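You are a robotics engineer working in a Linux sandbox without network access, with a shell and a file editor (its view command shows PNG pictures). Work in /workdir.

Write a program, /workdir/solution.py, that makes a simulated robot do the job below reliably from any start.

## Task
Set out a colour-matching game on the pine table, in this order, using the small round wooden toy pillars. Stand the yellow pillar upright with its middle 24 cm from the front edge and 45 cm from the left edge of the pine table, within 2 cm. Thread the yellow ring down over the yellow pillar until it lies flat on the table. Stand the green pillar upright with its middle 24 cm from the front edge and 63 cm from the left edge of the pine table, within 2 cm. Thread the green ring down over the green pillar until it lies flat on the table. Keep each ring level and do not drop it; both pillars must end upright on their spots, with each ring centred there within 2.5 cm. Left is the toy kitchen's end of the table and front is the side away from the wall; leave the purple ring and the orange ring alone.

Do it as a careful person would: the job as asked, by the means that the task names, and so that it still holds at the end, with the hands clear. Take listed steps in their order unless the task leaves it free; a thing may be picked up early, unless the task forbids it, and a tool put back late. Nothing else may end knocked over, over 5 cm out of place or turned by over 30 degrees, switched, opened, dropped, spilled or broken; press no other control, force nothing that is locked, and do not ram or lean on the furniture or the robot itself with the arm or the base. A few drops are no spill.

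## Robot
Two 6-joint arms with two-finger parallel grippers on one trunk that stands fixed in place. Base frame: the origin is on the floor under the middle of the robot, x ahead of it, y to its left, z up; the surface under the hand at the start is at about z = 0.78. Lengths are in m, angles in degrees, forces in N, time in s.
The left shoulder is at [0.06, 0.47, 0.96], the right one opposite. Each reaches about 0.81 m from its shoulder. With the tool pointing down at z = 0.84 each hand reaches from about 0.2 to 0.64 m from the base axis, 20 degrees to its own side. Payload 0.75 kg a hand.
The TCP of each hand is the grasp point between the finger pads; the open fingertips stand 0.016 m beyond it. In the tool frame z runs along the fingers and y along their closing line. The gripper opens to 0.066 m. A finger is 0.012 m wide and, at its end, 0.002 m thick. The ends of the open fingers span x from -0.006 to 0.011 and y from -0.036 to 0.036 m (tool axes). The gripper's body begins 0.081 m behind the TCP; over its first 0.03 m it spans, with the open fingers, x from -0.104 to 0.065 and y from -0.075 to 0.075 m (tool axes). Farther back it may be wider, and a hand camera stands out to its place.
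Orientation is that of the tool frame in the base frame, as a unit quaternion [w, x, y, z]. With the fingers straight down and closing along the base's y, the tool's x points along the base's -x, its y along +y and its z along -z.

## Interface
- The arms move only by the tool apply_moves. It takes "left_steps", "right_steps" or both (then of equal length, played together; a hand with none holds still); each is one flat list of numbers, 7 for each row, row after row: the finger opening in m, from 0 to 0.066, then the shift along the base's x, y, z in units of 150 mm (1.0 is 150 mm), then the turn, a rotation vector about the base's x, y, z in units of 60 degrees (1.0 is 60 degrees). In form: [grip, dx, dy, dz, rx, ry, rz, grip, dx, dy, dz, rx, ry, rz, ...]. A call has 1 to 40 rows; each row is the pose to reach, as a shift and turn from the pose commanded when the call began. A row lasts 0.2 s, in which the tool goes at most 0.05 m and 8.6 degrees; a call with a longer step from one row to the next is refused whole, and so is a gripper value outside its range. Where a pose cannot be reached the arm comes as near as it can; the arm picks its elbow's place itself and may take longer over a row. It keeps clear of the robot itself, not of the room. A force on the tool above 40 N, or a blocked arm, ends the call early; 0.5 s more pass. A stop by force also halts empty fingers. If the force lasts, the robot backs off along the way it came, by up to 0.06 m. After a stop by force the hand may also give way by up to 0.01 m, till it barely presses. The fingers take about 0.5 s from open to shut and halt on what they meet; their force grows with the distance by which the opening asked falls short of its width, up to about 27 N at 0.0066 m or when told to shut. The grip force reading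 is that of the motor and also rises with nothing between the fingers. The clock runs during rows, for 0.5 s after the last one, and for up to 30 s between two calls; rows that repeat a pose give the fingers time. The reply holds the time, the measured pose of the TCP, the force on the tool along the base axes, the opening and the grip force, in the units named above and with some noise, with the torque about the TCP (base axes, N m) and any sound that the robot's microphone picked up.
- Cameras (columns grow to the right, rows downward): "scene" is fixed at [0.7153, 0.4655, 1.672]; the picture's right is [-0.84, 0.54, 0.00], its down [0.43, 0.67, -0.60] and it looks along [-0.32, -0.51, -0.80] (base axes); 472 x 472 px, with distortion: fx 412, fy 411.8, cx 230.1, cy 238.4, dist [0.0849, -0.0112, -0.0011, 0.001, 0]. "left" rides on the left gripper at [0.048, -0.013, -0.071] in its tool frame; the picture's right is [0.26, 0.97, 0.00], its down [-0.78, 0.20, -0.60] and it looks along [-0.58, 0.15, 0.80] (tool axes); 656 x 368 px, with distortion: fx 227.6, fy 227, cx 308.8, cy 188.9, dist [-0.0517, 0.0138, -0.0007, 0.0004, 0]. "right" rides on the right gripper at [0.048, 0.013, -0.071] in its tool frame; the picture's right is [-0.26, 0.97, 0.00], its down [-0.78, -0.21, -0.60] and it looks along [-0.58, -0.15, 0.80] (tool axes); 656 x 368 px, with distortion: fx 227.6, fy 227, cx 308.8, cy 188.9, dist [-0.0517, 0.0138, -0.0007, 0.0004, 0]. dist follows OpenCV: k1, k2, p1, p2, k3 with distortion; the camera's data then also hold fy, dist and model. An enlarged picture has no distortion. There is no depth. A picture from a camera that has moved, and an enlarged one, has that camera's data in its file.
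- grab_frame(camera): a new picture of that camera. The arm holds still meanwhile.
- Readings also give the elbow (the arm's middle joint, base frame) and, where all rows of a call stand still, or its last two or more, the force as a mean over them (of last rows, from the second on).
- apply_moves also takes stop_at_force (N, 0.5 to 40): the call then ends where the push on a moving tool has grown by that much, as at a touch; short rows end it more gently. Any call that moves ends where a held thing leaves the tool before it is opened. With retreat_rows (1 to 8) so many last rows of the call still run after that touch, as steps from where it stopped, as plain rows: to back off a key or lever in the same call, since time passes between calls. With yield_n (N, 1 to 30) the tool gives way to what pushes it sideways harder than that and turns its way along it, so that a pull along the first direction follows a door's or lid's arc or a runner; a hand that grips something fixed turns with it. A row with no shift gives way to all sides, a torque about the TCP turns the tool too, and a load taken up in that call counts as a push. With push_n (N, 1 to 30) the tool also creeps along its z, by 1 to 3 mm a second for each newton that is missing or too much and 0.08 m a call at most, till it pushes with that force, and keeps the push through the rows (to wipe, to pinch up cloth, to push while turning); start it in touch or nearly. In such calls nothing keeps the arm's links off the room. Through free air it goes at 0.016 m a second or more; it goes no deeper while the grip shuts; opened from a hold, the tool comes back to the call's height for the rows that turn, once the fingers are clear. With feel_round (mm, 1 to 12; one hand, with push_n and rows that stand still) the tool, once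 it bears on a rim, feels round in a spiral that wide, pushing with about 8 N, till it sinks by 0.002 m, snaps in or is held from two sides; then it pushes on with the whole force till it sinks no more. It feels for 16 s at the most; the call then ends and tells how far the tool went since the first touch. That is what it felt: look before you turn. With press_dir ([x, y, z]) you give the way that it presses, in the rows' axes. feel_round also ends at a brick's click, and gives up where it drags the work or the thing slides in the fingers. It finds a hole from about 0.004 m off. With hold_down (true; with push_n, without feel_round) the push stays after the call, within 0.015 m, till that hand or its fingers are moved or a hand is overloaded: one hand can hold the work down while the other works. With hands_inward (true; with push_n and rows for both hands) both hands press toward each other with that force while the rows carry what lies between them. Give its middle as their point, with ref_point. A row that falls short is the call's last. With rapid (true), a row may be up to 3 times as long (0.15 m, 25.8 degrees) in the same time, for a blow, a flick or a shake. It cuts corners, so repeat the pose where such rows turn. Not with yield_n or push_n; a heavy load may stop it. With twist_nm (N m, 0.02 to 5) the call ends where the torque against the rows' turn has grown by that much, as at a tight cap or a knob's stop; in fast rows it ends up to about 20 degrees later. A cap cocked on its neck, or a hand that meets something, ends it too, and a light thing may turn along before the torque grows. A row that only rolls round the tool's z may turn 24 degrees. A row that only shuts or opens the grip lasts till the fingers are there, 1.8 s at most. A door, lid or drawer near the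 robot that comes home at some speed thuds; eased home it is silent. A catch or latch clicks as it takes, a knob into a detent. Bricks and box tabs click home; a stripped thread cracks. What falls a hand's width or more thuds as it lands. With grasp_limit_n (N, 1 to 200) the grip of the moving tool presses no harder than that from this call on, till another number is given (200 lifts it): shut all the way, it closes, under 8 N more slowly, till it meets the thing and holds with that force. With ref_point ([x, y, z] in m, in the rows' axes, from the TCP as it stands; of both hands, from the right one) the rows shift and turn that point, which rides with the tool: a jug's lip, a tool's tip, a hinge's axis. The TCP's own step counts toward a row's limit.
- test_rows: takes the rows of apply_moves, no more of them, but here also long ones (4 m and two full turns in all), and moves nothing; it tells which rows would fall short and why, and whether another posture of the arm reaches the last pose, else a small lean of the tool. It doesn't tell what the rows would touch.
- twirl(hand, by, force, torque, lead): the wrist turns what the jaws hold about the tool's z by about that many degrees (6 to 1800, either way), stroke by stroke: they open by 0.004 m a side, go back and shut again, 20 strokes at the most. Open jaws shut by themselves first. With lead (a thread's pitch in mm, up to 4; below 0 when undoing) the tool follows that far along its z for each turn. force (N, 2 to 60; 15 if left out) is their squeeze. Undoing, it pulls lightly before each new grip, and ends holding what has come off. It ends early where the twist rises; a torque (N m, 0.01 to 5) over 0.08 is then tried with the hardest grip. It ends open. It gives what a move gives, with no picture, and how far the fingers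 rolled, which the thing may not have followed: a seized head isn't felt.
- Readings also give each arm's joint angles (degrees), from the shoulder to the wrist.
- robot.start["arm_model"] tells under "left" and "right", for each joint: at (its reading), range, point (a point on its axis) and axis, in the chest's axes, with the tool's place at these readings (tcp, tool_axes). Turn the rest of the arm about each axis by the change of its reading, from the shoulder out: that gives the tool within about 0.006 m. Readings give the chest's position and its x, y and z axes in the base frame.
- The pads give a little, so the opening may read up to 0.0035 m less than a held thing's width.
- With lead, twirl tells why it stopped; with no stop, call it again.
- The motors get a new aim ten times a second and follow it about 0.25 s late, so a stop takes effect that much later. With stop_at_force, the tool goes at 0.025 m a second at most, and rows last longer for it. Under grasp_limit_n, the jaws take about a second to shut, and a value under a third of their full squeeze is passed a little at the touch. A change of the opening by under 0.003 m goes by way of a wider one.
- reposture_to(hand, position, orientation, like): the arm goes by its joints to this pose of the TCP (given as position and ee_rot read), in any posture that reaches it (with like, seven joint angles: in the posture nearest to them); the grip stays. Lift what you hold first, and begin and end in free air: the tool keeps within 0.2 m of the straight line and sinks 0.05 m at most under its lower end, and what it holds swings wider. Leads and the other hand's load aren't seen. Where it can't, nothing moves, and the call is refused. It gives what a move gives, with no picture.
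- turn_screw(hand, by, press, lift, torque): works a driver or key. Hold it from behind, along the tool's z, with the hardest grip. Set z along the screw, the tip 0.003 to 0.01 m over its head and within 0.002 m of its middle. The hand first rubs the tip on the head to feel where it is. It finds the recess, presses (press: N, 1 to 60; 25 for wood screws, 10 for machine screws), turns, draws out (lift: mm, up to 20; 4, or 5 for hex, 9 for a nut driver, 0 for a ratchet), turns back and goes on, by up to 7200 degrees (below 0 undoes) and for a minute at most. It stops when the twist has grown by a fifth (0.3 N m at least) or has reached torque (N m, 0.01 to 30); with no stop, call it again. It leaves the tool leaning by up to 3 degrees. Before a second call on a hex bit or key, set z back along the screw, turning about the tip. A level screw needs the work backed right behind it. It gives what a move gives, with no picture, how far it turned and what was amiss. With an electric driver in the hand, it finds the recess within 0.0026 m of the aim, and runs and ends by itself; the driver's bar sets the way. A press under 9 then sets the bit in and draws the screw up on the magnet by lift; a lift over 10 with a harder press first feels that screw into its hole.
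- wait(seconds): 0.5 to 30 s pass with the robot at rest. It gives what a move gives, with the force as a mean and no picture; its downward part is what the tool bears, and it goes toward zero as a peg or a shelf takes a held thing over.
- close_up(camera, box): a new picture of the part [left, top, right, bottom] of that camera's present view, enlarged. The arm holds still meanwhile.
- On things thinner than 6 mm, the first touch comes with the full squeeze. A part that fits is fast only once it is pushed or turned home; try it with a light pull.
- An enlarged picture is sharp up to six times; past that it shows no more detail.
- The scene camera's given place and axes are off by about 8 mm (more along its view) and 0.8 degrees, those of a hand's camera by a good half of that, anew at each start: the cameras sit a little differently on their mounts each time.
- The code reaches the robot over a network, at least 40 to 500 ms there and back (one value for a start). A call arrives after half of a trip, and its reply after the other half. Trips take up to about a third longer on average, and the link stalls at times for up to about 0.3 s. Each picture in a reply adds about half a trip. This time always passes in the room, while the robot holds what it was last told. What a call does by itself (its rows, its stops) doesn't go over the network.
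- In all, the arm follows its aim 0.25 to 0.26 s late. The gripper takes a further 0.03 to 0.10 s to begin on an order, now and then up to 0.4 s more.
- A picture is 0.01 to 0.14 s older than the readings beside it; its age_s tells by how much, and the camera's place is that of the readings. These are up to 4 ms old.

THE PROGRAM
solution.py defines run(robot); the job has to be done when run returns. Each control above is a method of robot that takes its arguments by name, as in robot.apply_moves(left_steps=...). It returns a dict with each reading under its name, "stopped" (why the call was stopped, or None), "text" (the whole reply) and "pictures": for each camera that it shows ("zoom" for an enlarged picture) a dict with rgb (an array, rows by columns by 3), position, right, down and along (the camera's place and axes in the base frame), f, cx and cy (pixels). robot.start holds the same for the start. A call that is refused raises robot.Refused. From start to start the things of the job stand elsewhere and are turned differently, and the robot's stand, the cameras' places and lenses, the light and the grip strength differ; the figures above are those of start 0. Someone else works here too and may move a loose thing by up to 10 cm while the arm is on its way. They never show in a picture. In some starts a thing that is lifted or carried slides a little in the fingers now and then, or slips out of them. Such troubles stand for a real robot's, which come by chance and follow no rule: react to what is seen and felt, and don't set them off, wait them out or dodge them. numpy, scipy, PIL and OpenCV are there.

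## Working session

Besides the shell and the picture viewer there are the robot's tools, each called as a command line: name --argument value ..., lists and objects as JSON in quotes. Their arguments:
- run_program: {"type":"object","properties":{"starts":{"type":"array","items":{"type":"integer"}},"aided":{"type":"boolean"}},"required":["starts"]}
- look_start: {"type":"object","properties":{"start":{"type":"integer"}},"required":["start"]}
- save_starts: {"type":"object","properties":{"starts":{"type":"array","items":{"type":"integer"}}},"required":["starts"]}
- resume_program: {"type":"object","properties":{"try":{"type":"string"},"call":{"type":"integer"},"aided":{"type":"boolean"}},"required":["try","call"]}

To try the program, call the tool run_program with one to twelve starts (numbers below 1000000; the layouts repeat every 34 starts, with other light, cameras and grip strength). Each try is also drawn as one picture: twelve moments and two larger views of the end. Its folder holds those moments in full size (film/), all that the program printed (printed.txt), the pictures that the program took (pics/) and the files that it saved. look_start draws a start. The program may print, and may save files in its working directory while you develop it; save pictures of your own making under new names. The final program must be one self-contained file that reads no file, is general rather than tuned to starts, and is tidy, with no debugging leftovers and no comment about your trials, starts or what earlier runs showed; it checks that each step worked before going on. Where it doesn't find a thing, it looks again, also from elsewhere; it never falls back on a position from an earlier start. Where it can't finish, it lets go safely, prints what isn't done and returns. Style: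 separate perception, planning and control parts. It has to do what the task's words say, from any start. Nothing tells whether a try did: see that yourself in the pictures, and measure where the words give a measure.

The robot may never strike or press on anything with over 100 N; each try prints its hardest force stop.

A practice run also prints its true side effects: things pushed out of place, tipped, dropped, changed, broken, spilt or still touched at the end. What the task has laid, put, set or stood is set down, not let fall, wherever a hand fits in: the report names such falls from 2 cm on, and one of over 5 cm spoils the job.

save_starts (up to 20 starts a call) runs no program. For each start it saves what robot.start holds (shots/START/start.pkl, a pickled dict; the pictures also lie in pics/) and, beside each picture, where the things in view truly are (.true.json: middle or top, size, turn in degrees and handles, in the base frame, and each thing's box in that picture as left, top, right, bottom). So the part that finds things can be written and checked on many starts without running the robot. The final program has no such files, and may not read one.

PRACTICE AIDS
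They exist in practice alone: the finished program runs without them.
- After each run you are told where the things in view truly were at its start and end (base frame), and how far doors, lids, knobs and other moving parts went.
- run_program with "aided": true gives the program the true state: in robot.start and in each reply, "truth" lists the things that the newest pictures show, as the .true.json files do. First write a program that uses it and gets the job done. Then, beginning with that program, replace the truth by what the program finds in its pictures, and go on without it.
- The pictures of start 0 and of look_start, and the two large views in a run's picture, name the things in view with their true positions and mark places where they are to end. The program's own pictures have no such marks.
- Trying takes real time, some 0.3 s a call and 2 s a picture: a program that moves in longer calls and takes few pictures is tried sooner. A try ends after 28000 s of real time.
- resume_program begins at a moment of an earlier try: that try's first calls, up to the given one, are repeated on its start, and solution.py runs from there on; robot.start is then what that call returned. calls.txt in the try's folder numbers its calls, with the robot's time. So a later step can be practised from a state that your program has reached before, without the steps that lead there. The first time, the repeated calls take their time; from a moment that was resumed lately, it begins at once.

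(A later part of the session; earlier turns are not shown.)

View /workdir/view/scenes0.png

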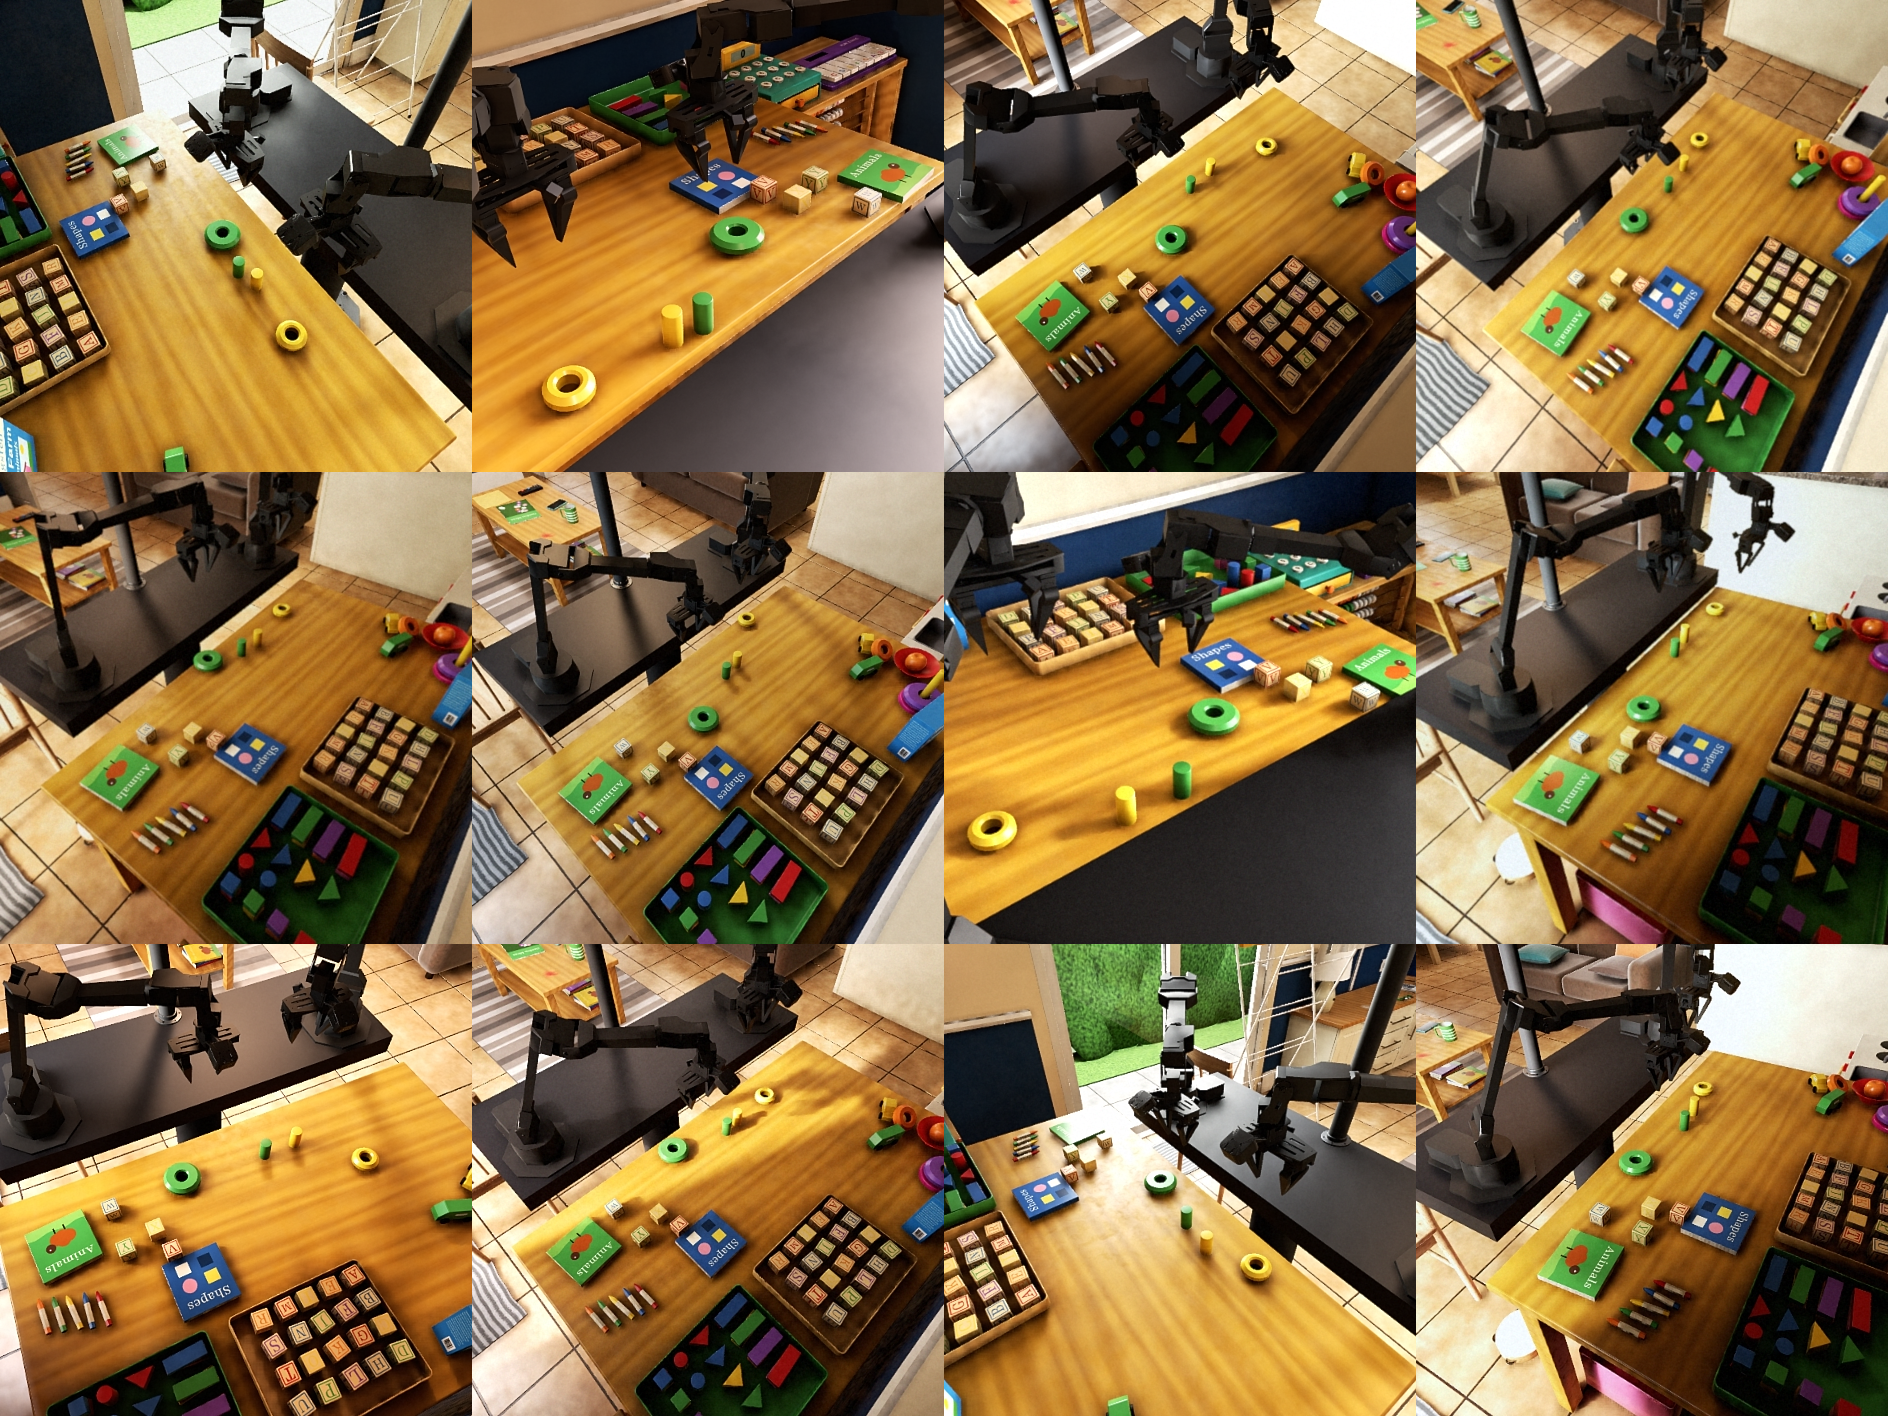

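View /workdir/view/scenes1.png

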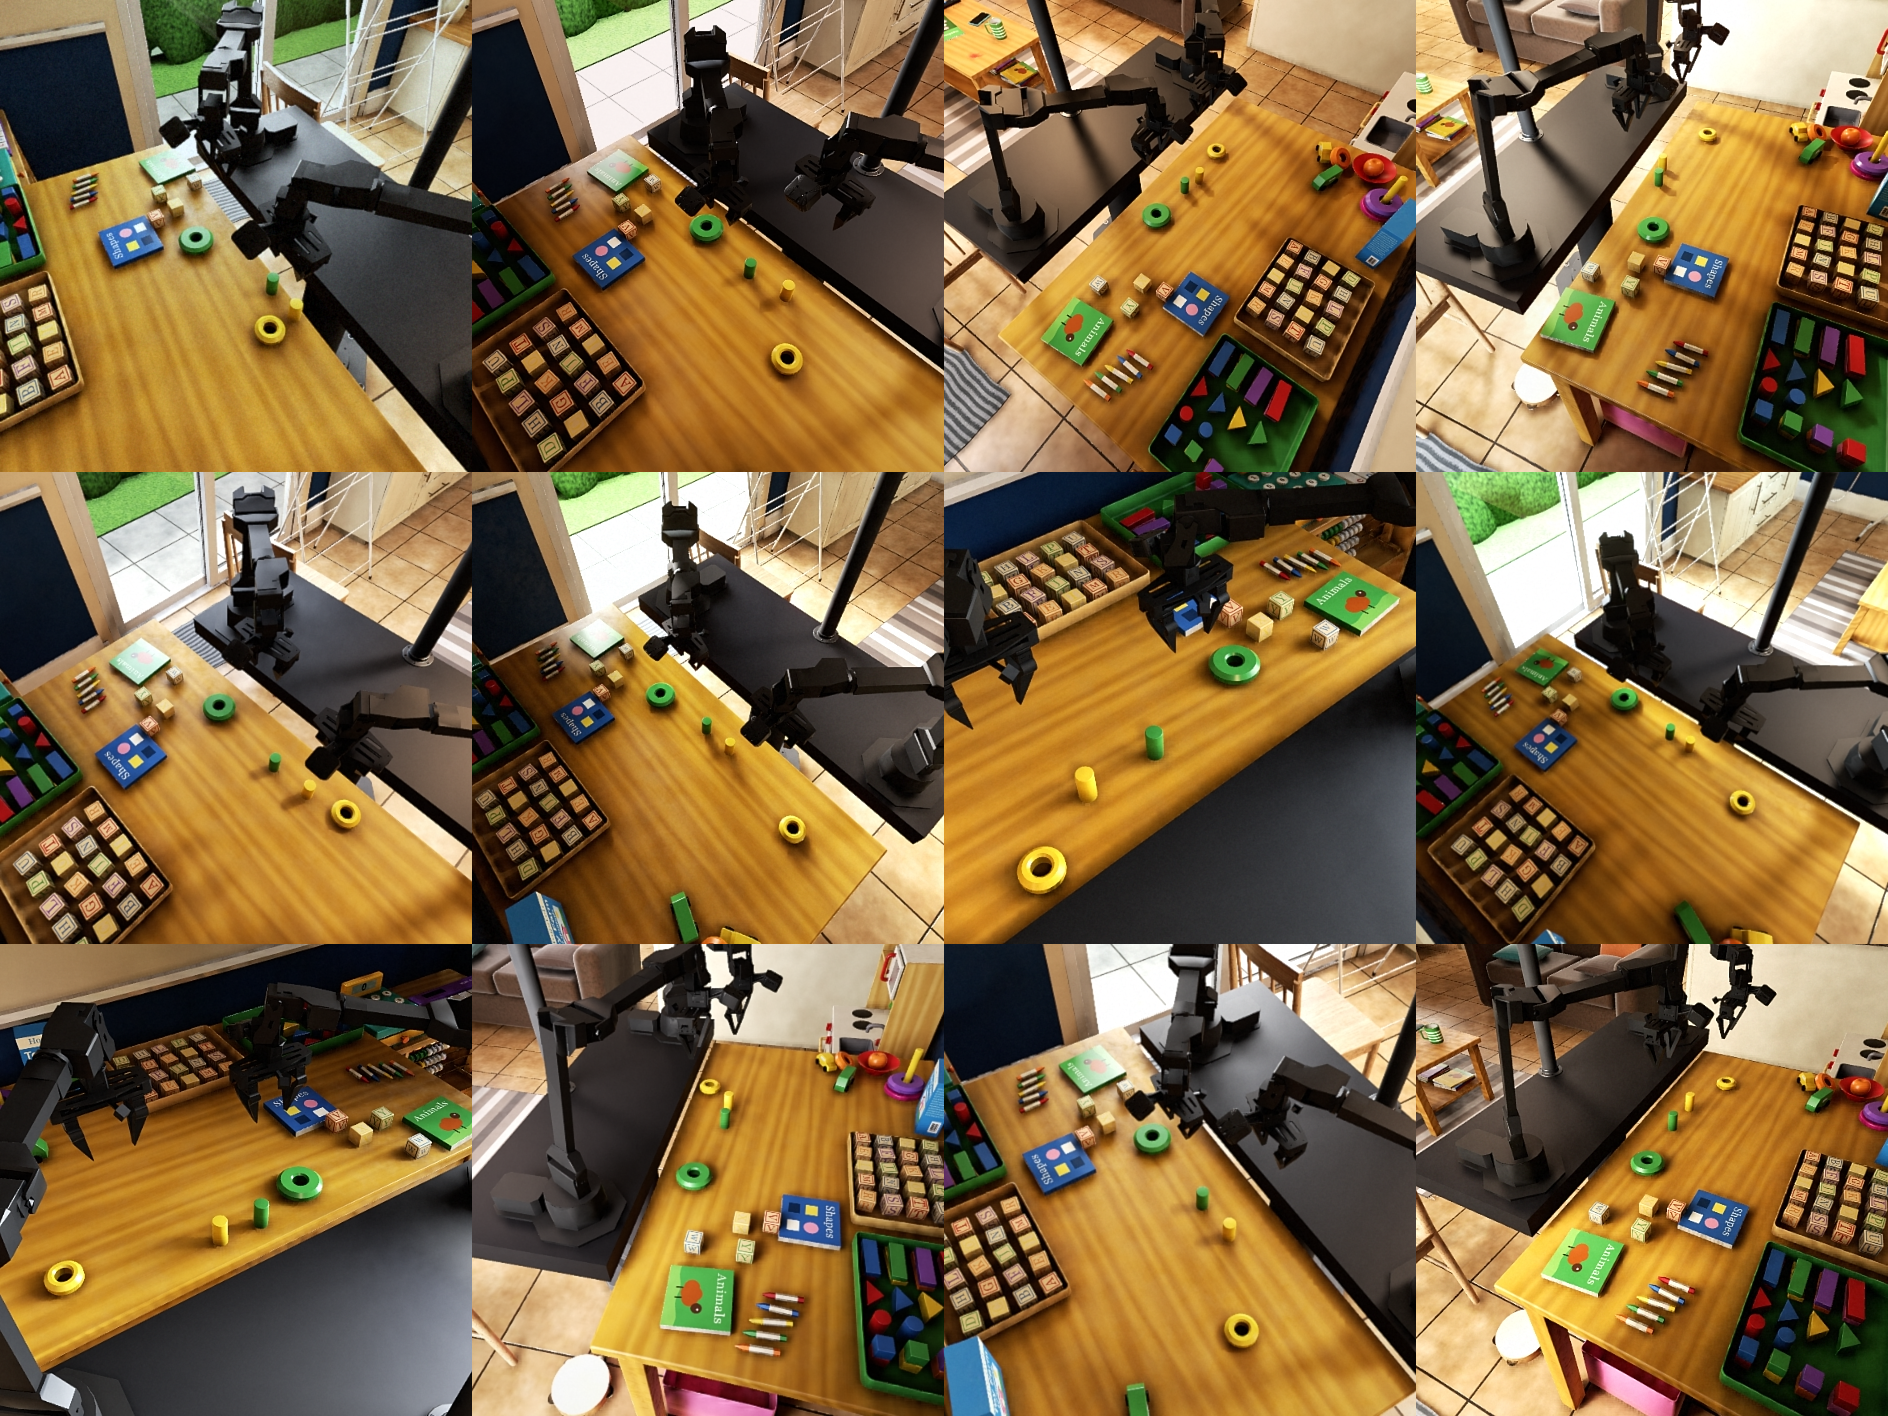

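View /workdir/runs/002_start1/pics/000_scene.png

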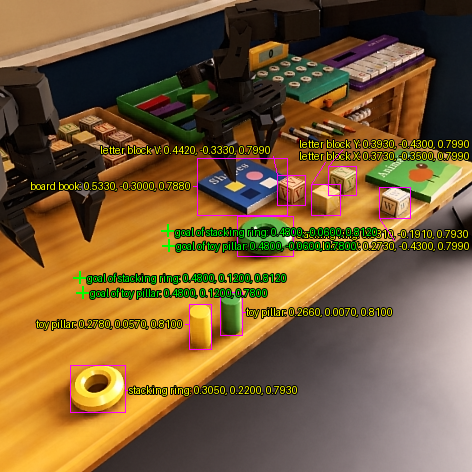

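```bash
cd /workdir; cat > devlib.py <<'EOF'
import numpy as np, pickle, time, os
from scipy.spatial.transform import Rotation as Rot
DOWN = np.array([[-1.,0,0],[0,1,0],[0,0,-1]])
def q2R(q): return Rot.from_quat([q[1],q[2],q[3],q[0]]).as_matrix()
def rz(d): return Rot.from_euler('z',d,degrees=True).as_matrix()
def ry(d): return Rot.from_euler('y',d,degrees=True).as_matrix()
def rx(d): return Rot.from_euler('x',d,degrees=True).as_matrix()
class Bot:
    def __init__(s, robot):
        s.r=robot; s.last=robot.start; s.log=[]
        s.cmd={h:(np.array(robot.start[h+'_position']),q2R(robot.start[h+'_ee_rot'])) for h in ('left','right')}
        s.grip={h:0.066 for h in ('left','right')}
        s.truth=robot.start.get('truth')
    def pose(s,h): return np.array(s.last[h+'_position']),q2R(s.last[h+'_ee_rot'])
    def note(s,rep,tag):
        if 'left_position' in rep: s.last=rep
        if rep.get('truth'): s.truth=rep['truth']
        s.log.append((tag,rep)); return rep
    def rows(s,h,p,R,g,n,hold):
        p0,R0=s.cmd[h]; rv=Rot.from_matrix(R@R0.T).as_rotvec(degrees=True)
        out=[]
        for i in range(1,n+hold+1):
            t=min(1,i/n); out+= [g]+list((p-p0)*t/0.15)+list(rv*t/60)
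        return [float(v) for v in out]
    def move(s,goals,step=0.035,hold=0,quiet=False,**kw):
        n=1; G={}
        for h,(p,R,g) in goals.items():
            p0,R0=s.cmd[h]
            p=p0 if p is None else np.array(p,float); R=R0 if R is None else R; g=s.grip[h] if g is None else g
            G[h]=(p,R,g)
            n=max(n,int(np.ceil(np.linalg.norm(p-p0)/step)),int(np.ceil(Rot.from_matrix(R@R0.T).magnitude()*57.3/7)))
        n=min(n,40-hold)
        rep=s.r.apply_moves(**{h+'_steps':s.rows(h,*G[h],n,hold) for h in G},**kw)
        s.note(rep,'move')
        for h,(p,R,g) in G.items():
            s.cmd[h]=(p,R); s.grip[h]=g
            pm,Rm=s.pose(h)
            if not quiet: print(f"t={rep['time_s']:.1f} {h} cmd {np.round(p,4)} err {np.round((pm-p)*1000,1)} rot {np.round(Rot.from_matrix(Rm@R.T).as_rotvec(degrees=True),1)} w {rep[h+'_width']} gf {rep[h+'_grasp_force']} F {rep[h+'_contact_force']} stop {rep['stopped']}")
        return rep
    def go(s,h,p=None,R=None,g=None,**kw): return s.move({h:(p,R,g)},**kw)
    def pic(s,c): return s.note(s.r.grab_frame(camera=c),'pic '+c)
    def zoom(s,c,box): return s.note(s.r.close_up(camera=c,box=[int(v) for v in box]),'zoom '+c)
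    def things(s,name):
        t=s.truth['things'] if isinstance(s.truth,dict) else s.truth
        return [x for x in t if x['name']==name]
    def save(s): pickle.dump([('start',s.r.start)]+s.log,open('log.pkl','wb'))
def project(pic,P):
    d=np.array(P)-pic['position']; x=d@pic['right']/(d@pic['along']); y=d@pic['down']/(d@pic['along'])
    if 'dist' in pic:
        k1,k2,p1,p2,k3=pic['dist']; r2=x*x+y*y; k=1+k1*r2+k2*r2*r2
        x,y=x*k+2*p1*x*y+p2*(r2+2*x*x), y*k+p1*(r2+2*y*y)+2*p2*x*y
    return np.array([pic['f']*x+pic['cx'],pic.get('fy',pic['f'])*y+pic['cy']])
EOF
cat > solution.py <<'EOF'
import sys,os
sys.path.insert(0,'/workdir')
from devlib import *
def run(robot):
    print(os.getcwd(), dir(robot))
    b=Bot(robot)
    print(robot.start.get('truth'))
    rep=b.move({'right':([0.368,-0.092,0.86],DOWN,0.066),'left':([0.391,0.235,0.86],DOWN,0.066)},hold=2)
    print(rep['text']); print(rep.keys())
    for h,P in (('right',[0.368,-0.092,0.793]),('left',[0.391,0.235,0.793])):
        r=b.pic(h); print(r['text'], r.keys())
        u=project(r['pictures'][h],P)
        z=b.zoom(h,[u[0]-100,max(0,u[1]-100),u[0]+100,u[1]+100]); print(z['text'],{k:(v if k!='rgb' else v.shape) for k,v in z['pictures']['zoom'].items()})
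    sc=robot.start['pictures']['scene']
    for P in ([0.368,-0.092,0.793],[0.391,0.235,0.793]):
        u=project(sc,P); b.zoom('scene',[u[0]-40,u[1]-40,u[0]+40,u[1]+40])
    # view from the side
    b.move({'right':([0.42,-0.092,0.95],DOWN,0.066),'left':([0.391,0.235,0.95],DOWN,0.066)},hold=2)
    b.move({'right':([0.40,-0.0,0.90],rz(90)@ry(-40)@DOWN,0.066),'left':([0.40,0.235,0.87],rz(-90)@DOWN,0.03)},hold=2)
    b.pic('right'); b.pic('left'); b.pic('scene')
    b.move({'left':([0.40,0.235,0.87],DOWN,0.03)},hold=2)
    b.pic('right')
    b.save()
EOF
```

```text
(no output)
```

run_program --starts '[0]' --aided true

```text
start 0: the program ran to its end; ended at 13 s after 14 calls; force stops 0; side effects: none; picture: runs/004_start0/film.png
truly, at the start (base frame, m): toy pillar middle [0.379, 0.08, 0.81], turned 107.0 degrees; pine table top [0.47, -0.245, 0.78], turned -90.0 degrees; stacking ring middle [0.391, 0.235, 0.793], turned 44.0 degrees; toy pillar middle [0.396, 0.027, 0.81], turned -36.0 degrees; stacking ring middle [0.368, -0.092, 0.793], turned 45.0 degrees; letter block X middle [0.486, -0.35, 0.799], turned -90.0 degrees; letter block V middle [0.555, -0.333, 0.799], turned -90.0 degrees; letter block W middle [0.386, -0.43, 0.799], turned -90.0 degrees; board book middle [0.646, -0.3, 0.788], turned -90.0 degrees; letter block Y middle [0.506, -0.43, 0.799], turned -90.0 degrees
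truly, at the end (base frame, m): toy pillar middle [0.379, 0.08, 0.81], turned 107.0 degrees; pine table top [0.47, -0.245, 0.78], turned -90.0 degrees; stacking ring middle [0.391, 0.235, 0.793], turned 44.0 degrees; toy pillar middle [0.396, 0.027, 0.81], turned -36.0 degrees; stacking ring middle [0.368, -0.092, 0.793], turned 45.0 degrees; toy van middle [0.741, 0.341, 0.802], turned -110.0 degrees; letter block X middle [0.486, -0.35, 0.799], turned -90.0 degrees; letter block V middle [0.555, -0.333, 0.799], turned -90.0 degrees; letter block A middle [0.779, 0.014, 0.803], turned -87.0 degrees; letter block E middle [0.779, -0.047, 0.803], turned -95.0 degrees; board book middle [0.646, -0.3, 0.788], turned -90.0 degrees; letter block I middle [0.779, -0.105, 0.803], turned -92.0 degrees; letter block M middle [0.779, -0.159, 0.803], turned -90.0 degrees; letter block W middle [0.386, -0.43, 0.799], turned -90.0 degrees
, 0.0, 105.0, 0.1, 56.7, 35.2]
left_elbow: [0.1803, 0.3848, 1.228]
right_position: [0.3666, -0.092, 0.8679]
right_ee_rot: [0.004, -0.001, 1.0, 0.004]
right_contact_force: [1.6, 2.9, 5.2]
right_mean force: [1.07, 2.14, 5.12]
right_torque: [-0.31, 0.18, 0.0]
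right_width: 0.0659
right_grasp_force: 0.1
right_joint angles: [50.9, 31.7, 0.0, 81.1, 0.0, 66.6, 50.8]
right_elbow: [0.191, -0.3082, 1.184]
left joints allow a turn about the tool's z of: [210.0, -140.0]
right joints allow a turn about the tool's z of: [120.0, -220.0]
chest position: [-0.0, -0.0001, 0.9601]
chest axes: [[1.0, 0.0, 0.0], [0.0, 1.0, 0.0], [0.0, 0.0, 1.0]]
dict_keys(['stopped', 'text', 'time_s', 'left_position', 'left_ee_rot', 'left_contact_force', 'left_mean force', 'left_torque', 'left_width', 'left_grasp_force', 'left_joint angles', 'left_elbow', 'right_position', 'right_ee_rot', 'right_contact_force', 'right_mean force', 'right_torque', 'right_width', 'right_grasp_force', 'right_joint angles', 'right_elbow', "left joints allow a turn about the tool's z of", "right joints allow a turn about the tool's z of", 'chest position', 'chest axes', 'truth', 'pictures'])
taken dict_keys(['stopped', 'text', 'taken', 'truth', 'pictures'])
1.81 times; it has an f, cx and cy of its own {'position': array([ 0.3185, -0.0799,  0.9379]), 'right': array([0.2551, 0.9669, 0.0107]), 'down': array([ 0.7722, -0.2104,  0.5996]), 'along': array([ 0.5819, -0.1447, -0.8003]), 'f': 411.0, 'cx': 331.5, 'cy': 321.4, 'age_s': 0.048, 'rgb': (373, 656, 3)}
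taken dict_keys(['stopped', 'text', 'taken', 'truth', 'pictures'])
1.81 times; it has an f, cx and cy of its own {'position': array([0.339 , 0.2252, 0.9377]), 'right': array([-0.2539,  0.9672, -0.0097]), 'down': array([0.7704, 0.2083, 0.6026]), 'along': array([ 0.5849,  0.1455, -0.798 ]), 'f': 411.1, 'cx': 335.3, 'cy': 317.7, 'age_s': 0.034, 'rgb': (373, 656, 3)}
t=4.8 right cmd [ 0.42  -0.092  0.95 ] err [-2.9 -2.   4.3] rot [ 0.2 -0.1  0.1] w 0.0659 gf 0.0 F [-15.9, -15.5, -4.0] stop None
t=4.8 left cmd [0.391 0.235 0.95 ] err [ -4.7   4.2 -13.7] rot [1.  1.5 0. ] w 0.0659 gf 0.1 F [0.6, 0.4, -9.4] stop None
t=8.5 right cmd [ 0.4 -0.   0.9] err [-4.1 -1.8  2.6] rot [-0.2  1.4  0.5] w 0.0659 gf 0.1 F [-11.9, -10.4, 0.5] stop None
t=8.5 left cmd [0.4   0.235 0.87 ] err [-1.5  0.1  6.2] rot [-0.4  0.7  0.3] w 0.03 gf 0.1 F [1.8, -1.6, 7.0] stop None
t=12.4 left cmd [0.4   0.235 0.87 ] err [-1.9  2.3  0.4] rot [-0.3  0.1 -0.2] w 0.03 gf 0.0 F [5.3, -3.7, 2.1] stop None
```

```bash
cd /workdir; ls runs/004_start0 runs/004_start0/pics; cat runs/004_start0/calls.txt | cut -c1-200; head -c 3500 runs/004_start0/printed.txt
```

```text
runs/004_start0:
calls.txt
film
film.png
log.pkl
pics
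printed.txt
solution.py

runs/004_start0/pics:
000_left.json
000_left.png
000_right.json
000_right.png
000_scene.json
000_scene.png
002_right.json
002_right.png
003_zoom.json
003_zoom.png
004_left.json
004_left.png
005_zoom.json
005_zoom.png
006_zoom.json
006_zoom.png
007_zoom.json
007_zoom.png
011_right.json
011_right.png
012_left.json
012_left.png
013_scene.json
013_scene.png
015_right.json
015_right.png
1 2.5 s apply_moves
2 2.6 s grab_frame
3 2.7 s close_up
4 2.8 s grab_frame
5 2.9 s close_up
6 3.0 s close_up
7 3.1 s close_up
8 4.8 s apply_moves
9 8.5 s apply_moves
10 8.6 s grab_frame
11 8.7 s grab_frame
12 8.8 s grab_frame
13 12.4 s apply_moves
14 12.5 s grab_frame
/workdir/runs/004_start0 ['Refused', '__class__', '__delattr__', '__dict__', '__dir__', '__doc__', '__eq__', '__firstlineno__', '__format__', '__ge__', '__getattr__', '__getattribute__', '__getstate__', '__gt__', '__hash__', '__init__', '__init_subclass__', '__le__', '__lt__', '__module__', '__ne__', '__new__', '__reduce__', '__reduce_ex__', '__repr__', '__setattr__', '__sizeof__', '__static_attributes__', '__str__', '__subclasshook__', '__weakref__', '_answer', '_n', 'start']
[{'name': 'toy pillar', 'centre': [0.379, 0.08, 0.81], 'size': [0.03, 0.03, 0.06], 'yaw': 107.0, 'tilt': 0, 'foot_top_z': [0.78, 0.84]}, {'name': 'pine table', 'top': [0.47, -0.245, 0.78], 'size': [0.85, 0.42], 'yaw': -90.0}, {'name': 'stacking ring', 'centre': [0.391, 0.235, 0.793], 'size': [0.07, 0.07, 0.026], 'yaw': 44.0, 'tilt': 0, 'foot_top_z': [0.78, 0.806]}, {'name': 'toy pillar', 'centre': [0.396, 0.027, 0.81], 'size': [0.03, 0.03, 0.06], 'yaw': -36.0, 'tilt': 0, 'foot_top_z': [0.78, 0.84]}, {'name': 'stacking ring', 'centre': [0.368, -0.092, 0.793], 'size': [0.098, 0.098, 0.026], 'yaw': 45.0, 'tilt': 0, 'foot_top_z': [0.78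, 0.806]}, {'name': 'letter block X', 'centre': [0.486, -0.35, 0.799], 'size': [0.038, 0.038, 0.038], 'yaw': -90.0, 'tilt': 0, 'foot_top_z': [0.78, 0.818]}, {'name': 'letter block V', 'centre': [0.555, -0.333, 0.799], 'size': [0.038, 0.038, 0.038], 'yaw': -90.0, 'tilt': 0, 'foot_top_z': [0.78, 0.818]}, {'name': 'letter block W', 'centre': [0.386, -0.43, 0.799], 'size': [0.038, 0.038, 0.038], 'yaw': -90.0, 'tilt': 0, 'foot_top_z': [0.78, 0.818]}, {'name': 'board book', 'centre': [0.646, -0.3, 0.788], 'size': [0.14, 0.14, 0.016], 'yaw': -90.0, 'tilt': 0, 'foot_top_z': [0.78, 0.796]}, {'name': 'letter block Y', 'centre': [0.506, -0.43, 0.799], 'size': [0.038, 0.038, 0.038], 'yaw': -90.0, 'tilt': 0, 'foot_top_z': [0.78, 0.818]}]
t=2.5 right cmd [ 0.368 -0.092  0.86 ] err [-1.4  0.   7.9] rot [ 0.5 -0.5  0.1] w 0.0659 gf 0.1 F [1.6, 2.9, 5.2] stop None
t=2.5 left cmd [0.391 0.235 0.86 ] err [-2.6  1.3  7.1] rot [-0.5 -0.6 -0.1] w 0.0659 gf 0.0 F [3.0, -3.0, 5.8] stop None
time_s: 2.5
left_position: [0.3884, 0.2363, 0.8671]
left_ee_rot: [0.005, 0.001, 1.0, -0.004]
left_contact_force: [3.0, -3.0, 5.8]
left_mean force: [1.69, -1.76, 5.86]
left_torque: [0.2, 0.32, 0.03]
left_width: 0.0659
left_grasp_force: 0.0
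left_joint angles: [35.4, 17.6, 0.0, 105.0, 0.1, 56.7, 35.2]
left_elbow: [0.1803, 0.3848, 1.228]
right_position: [0.3666, -0.092, 0.8679]
right_ee_rot: [0.004, -0.001, 1.0, 0.004]
right_contact_force: [1.6, 2.9, 5.2]
right_mean force: [1.07, 2.14, 5.12]
right_torque: [-0.31, 0.18, 0.0]
right_width: 0.0659
right_grasp_force: 0.1
right_joint angles: [50.9, 31.7, 0.0, 81.1, 0.0, 66.6, 50.8]
right_elbow: [0.191, -0.3082, 1.184]
left joints allow a turn about the tool's z of: [210.0, -140.0]
right joints allow a turn about the tool's z of: [120.0, -220.0]
chest position: [-0.0, -0.0001, 0.9601]
chest axes: [[1.0, 0.0, 0.0], [0.0, 1.0, 0.0], [0.0, 0.0, 1.0]]
dict_keys(['stopped', 'text', 'time_s', 'left_position', 'left_ee_rot', 'left_contact_force', 'left_mean force', 'left_torque', 'left_width', 'left_grasp_force', 'left_joint angles', 'left_elbow', 'right_position', 'right_ee_rot', 'right_contact_force', 'right_mean force', 'right_torque', 'right_width', 'right_grasp_force', 'right_joint angles', 'right_elbow', "left joints allow a turn about the tool's z of", "right joints allow a turn about the tool's z of", 'chest position', 'chest axes', '
```

```bash
cd /workdir; cat > montage.py <<'EOF'
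import sys
from PIL import Image, ImageDraw
def montage(files,out,cols=2,scale=1.0):
    ims=[Image.open(f).convert('RGB') if isinstance(f,str) else Image.fromarray(f) for f in files]
    ims=[im.resize((int(im.width*scale),int(im.height*scale)),Image.LANCZOS) for im in ims]
    w=max(i.width for i in ims); rows=[ims[i:i+cols] for i in range(0,len(ims),cols)]
    H=sum(max(i.height for i in r) for r in rows)
    M=Image.new('RGB',(w*cols,H)); y=0
    for r in rows:
        for k,i in enumerate(r): M.paste(i,(w*k,y))
        y+=max(i.height for i in r)
    M.save(out)
if __name__=='__main__':
    montage(sys.argv[4:],sys.argv[1],int(sys.argv[2]),float(sys.argv[3]))
EOF
P=runs/004_start0/pics; python3 montage.py view/m.png 2 1 $P/002_right.png $P/003_zoom.png $P/004_left.png $P/005_zoom.png $P/006_zoom.png $P/007_zoom.png $P/011_right.png $P/015_right.png
```

```text
(no output)
```

View /workdir/view/m.png

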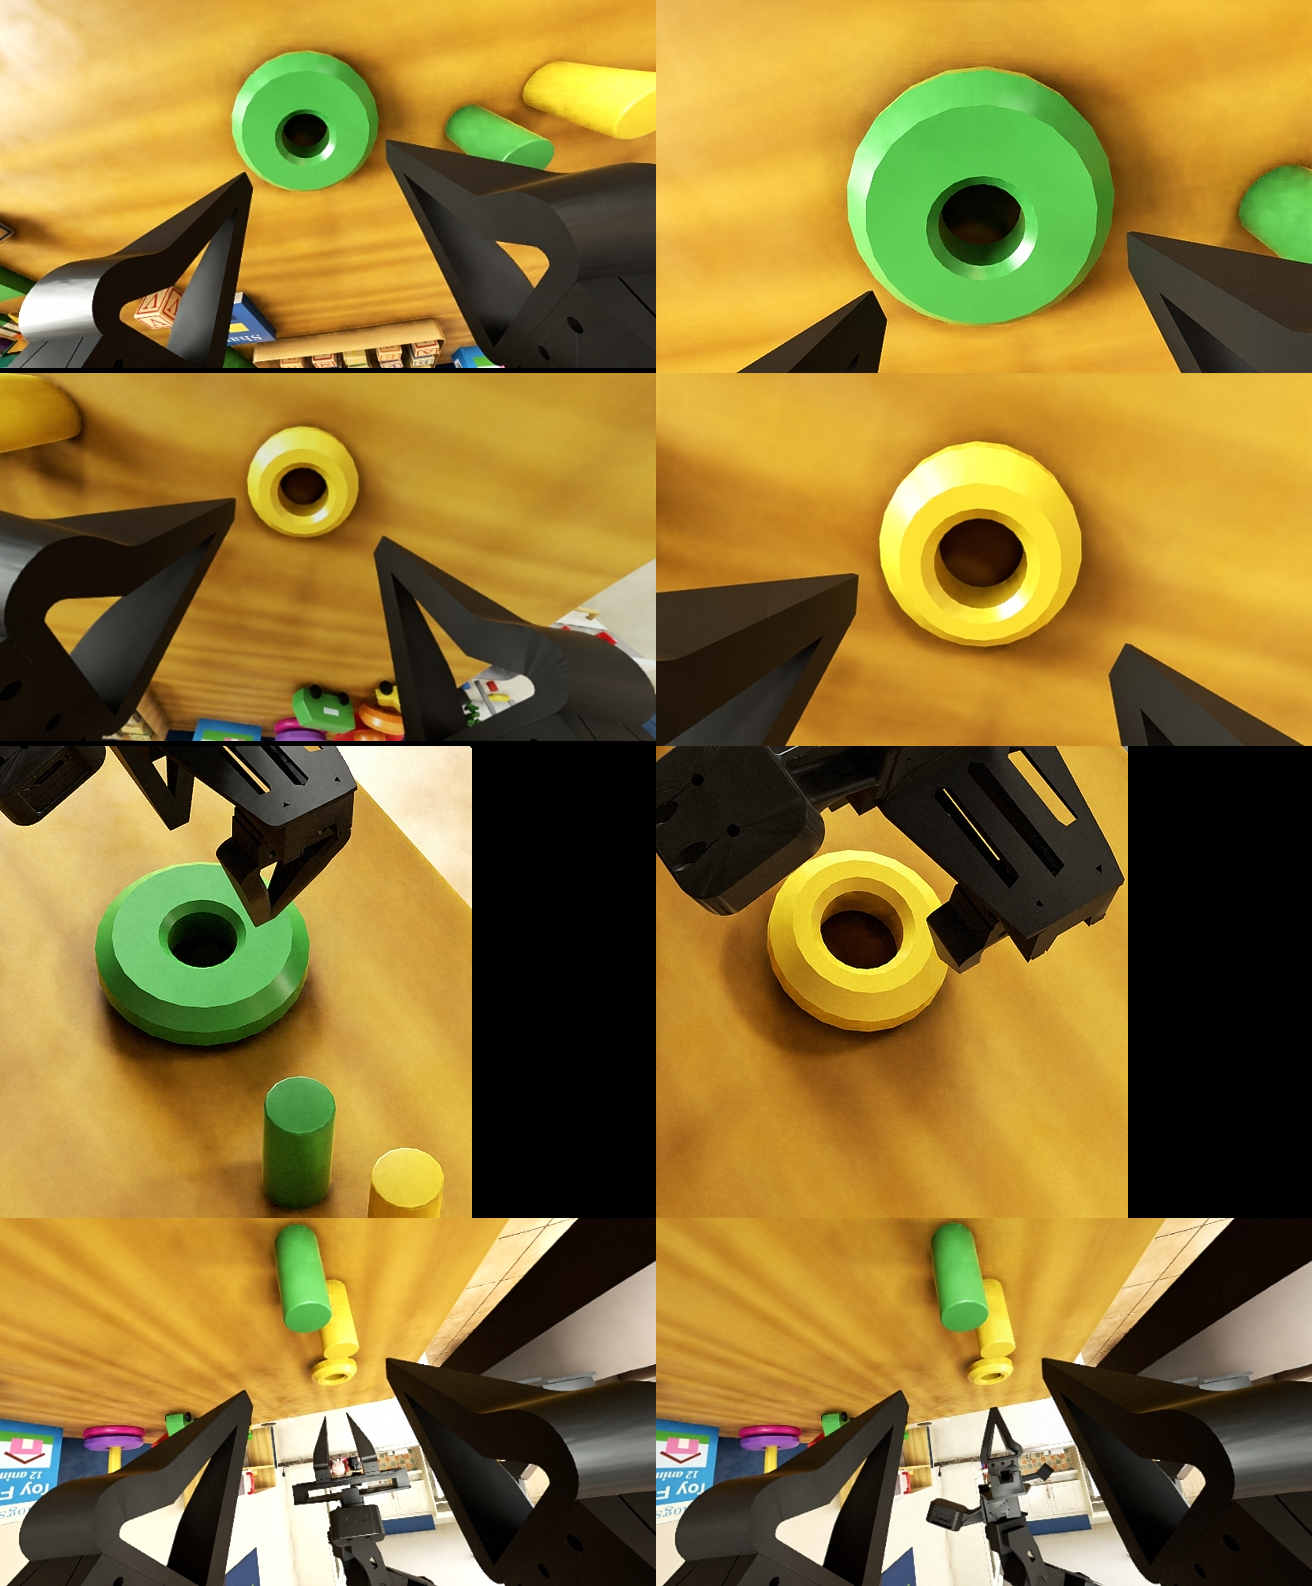

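```bash
cd /workdir; python3 -c "
from montage import montage
import numpy as np
from PIL import Image
f=[np.array(Image.open(f'shots/{s}/pics/000_'+('left' if s%2==0 else 'right')+'.png'))[:200,60:620] for s in range(2,32)]
montage(f,'view/m.png',4,0.8)
"
```

```text
(no output)
```

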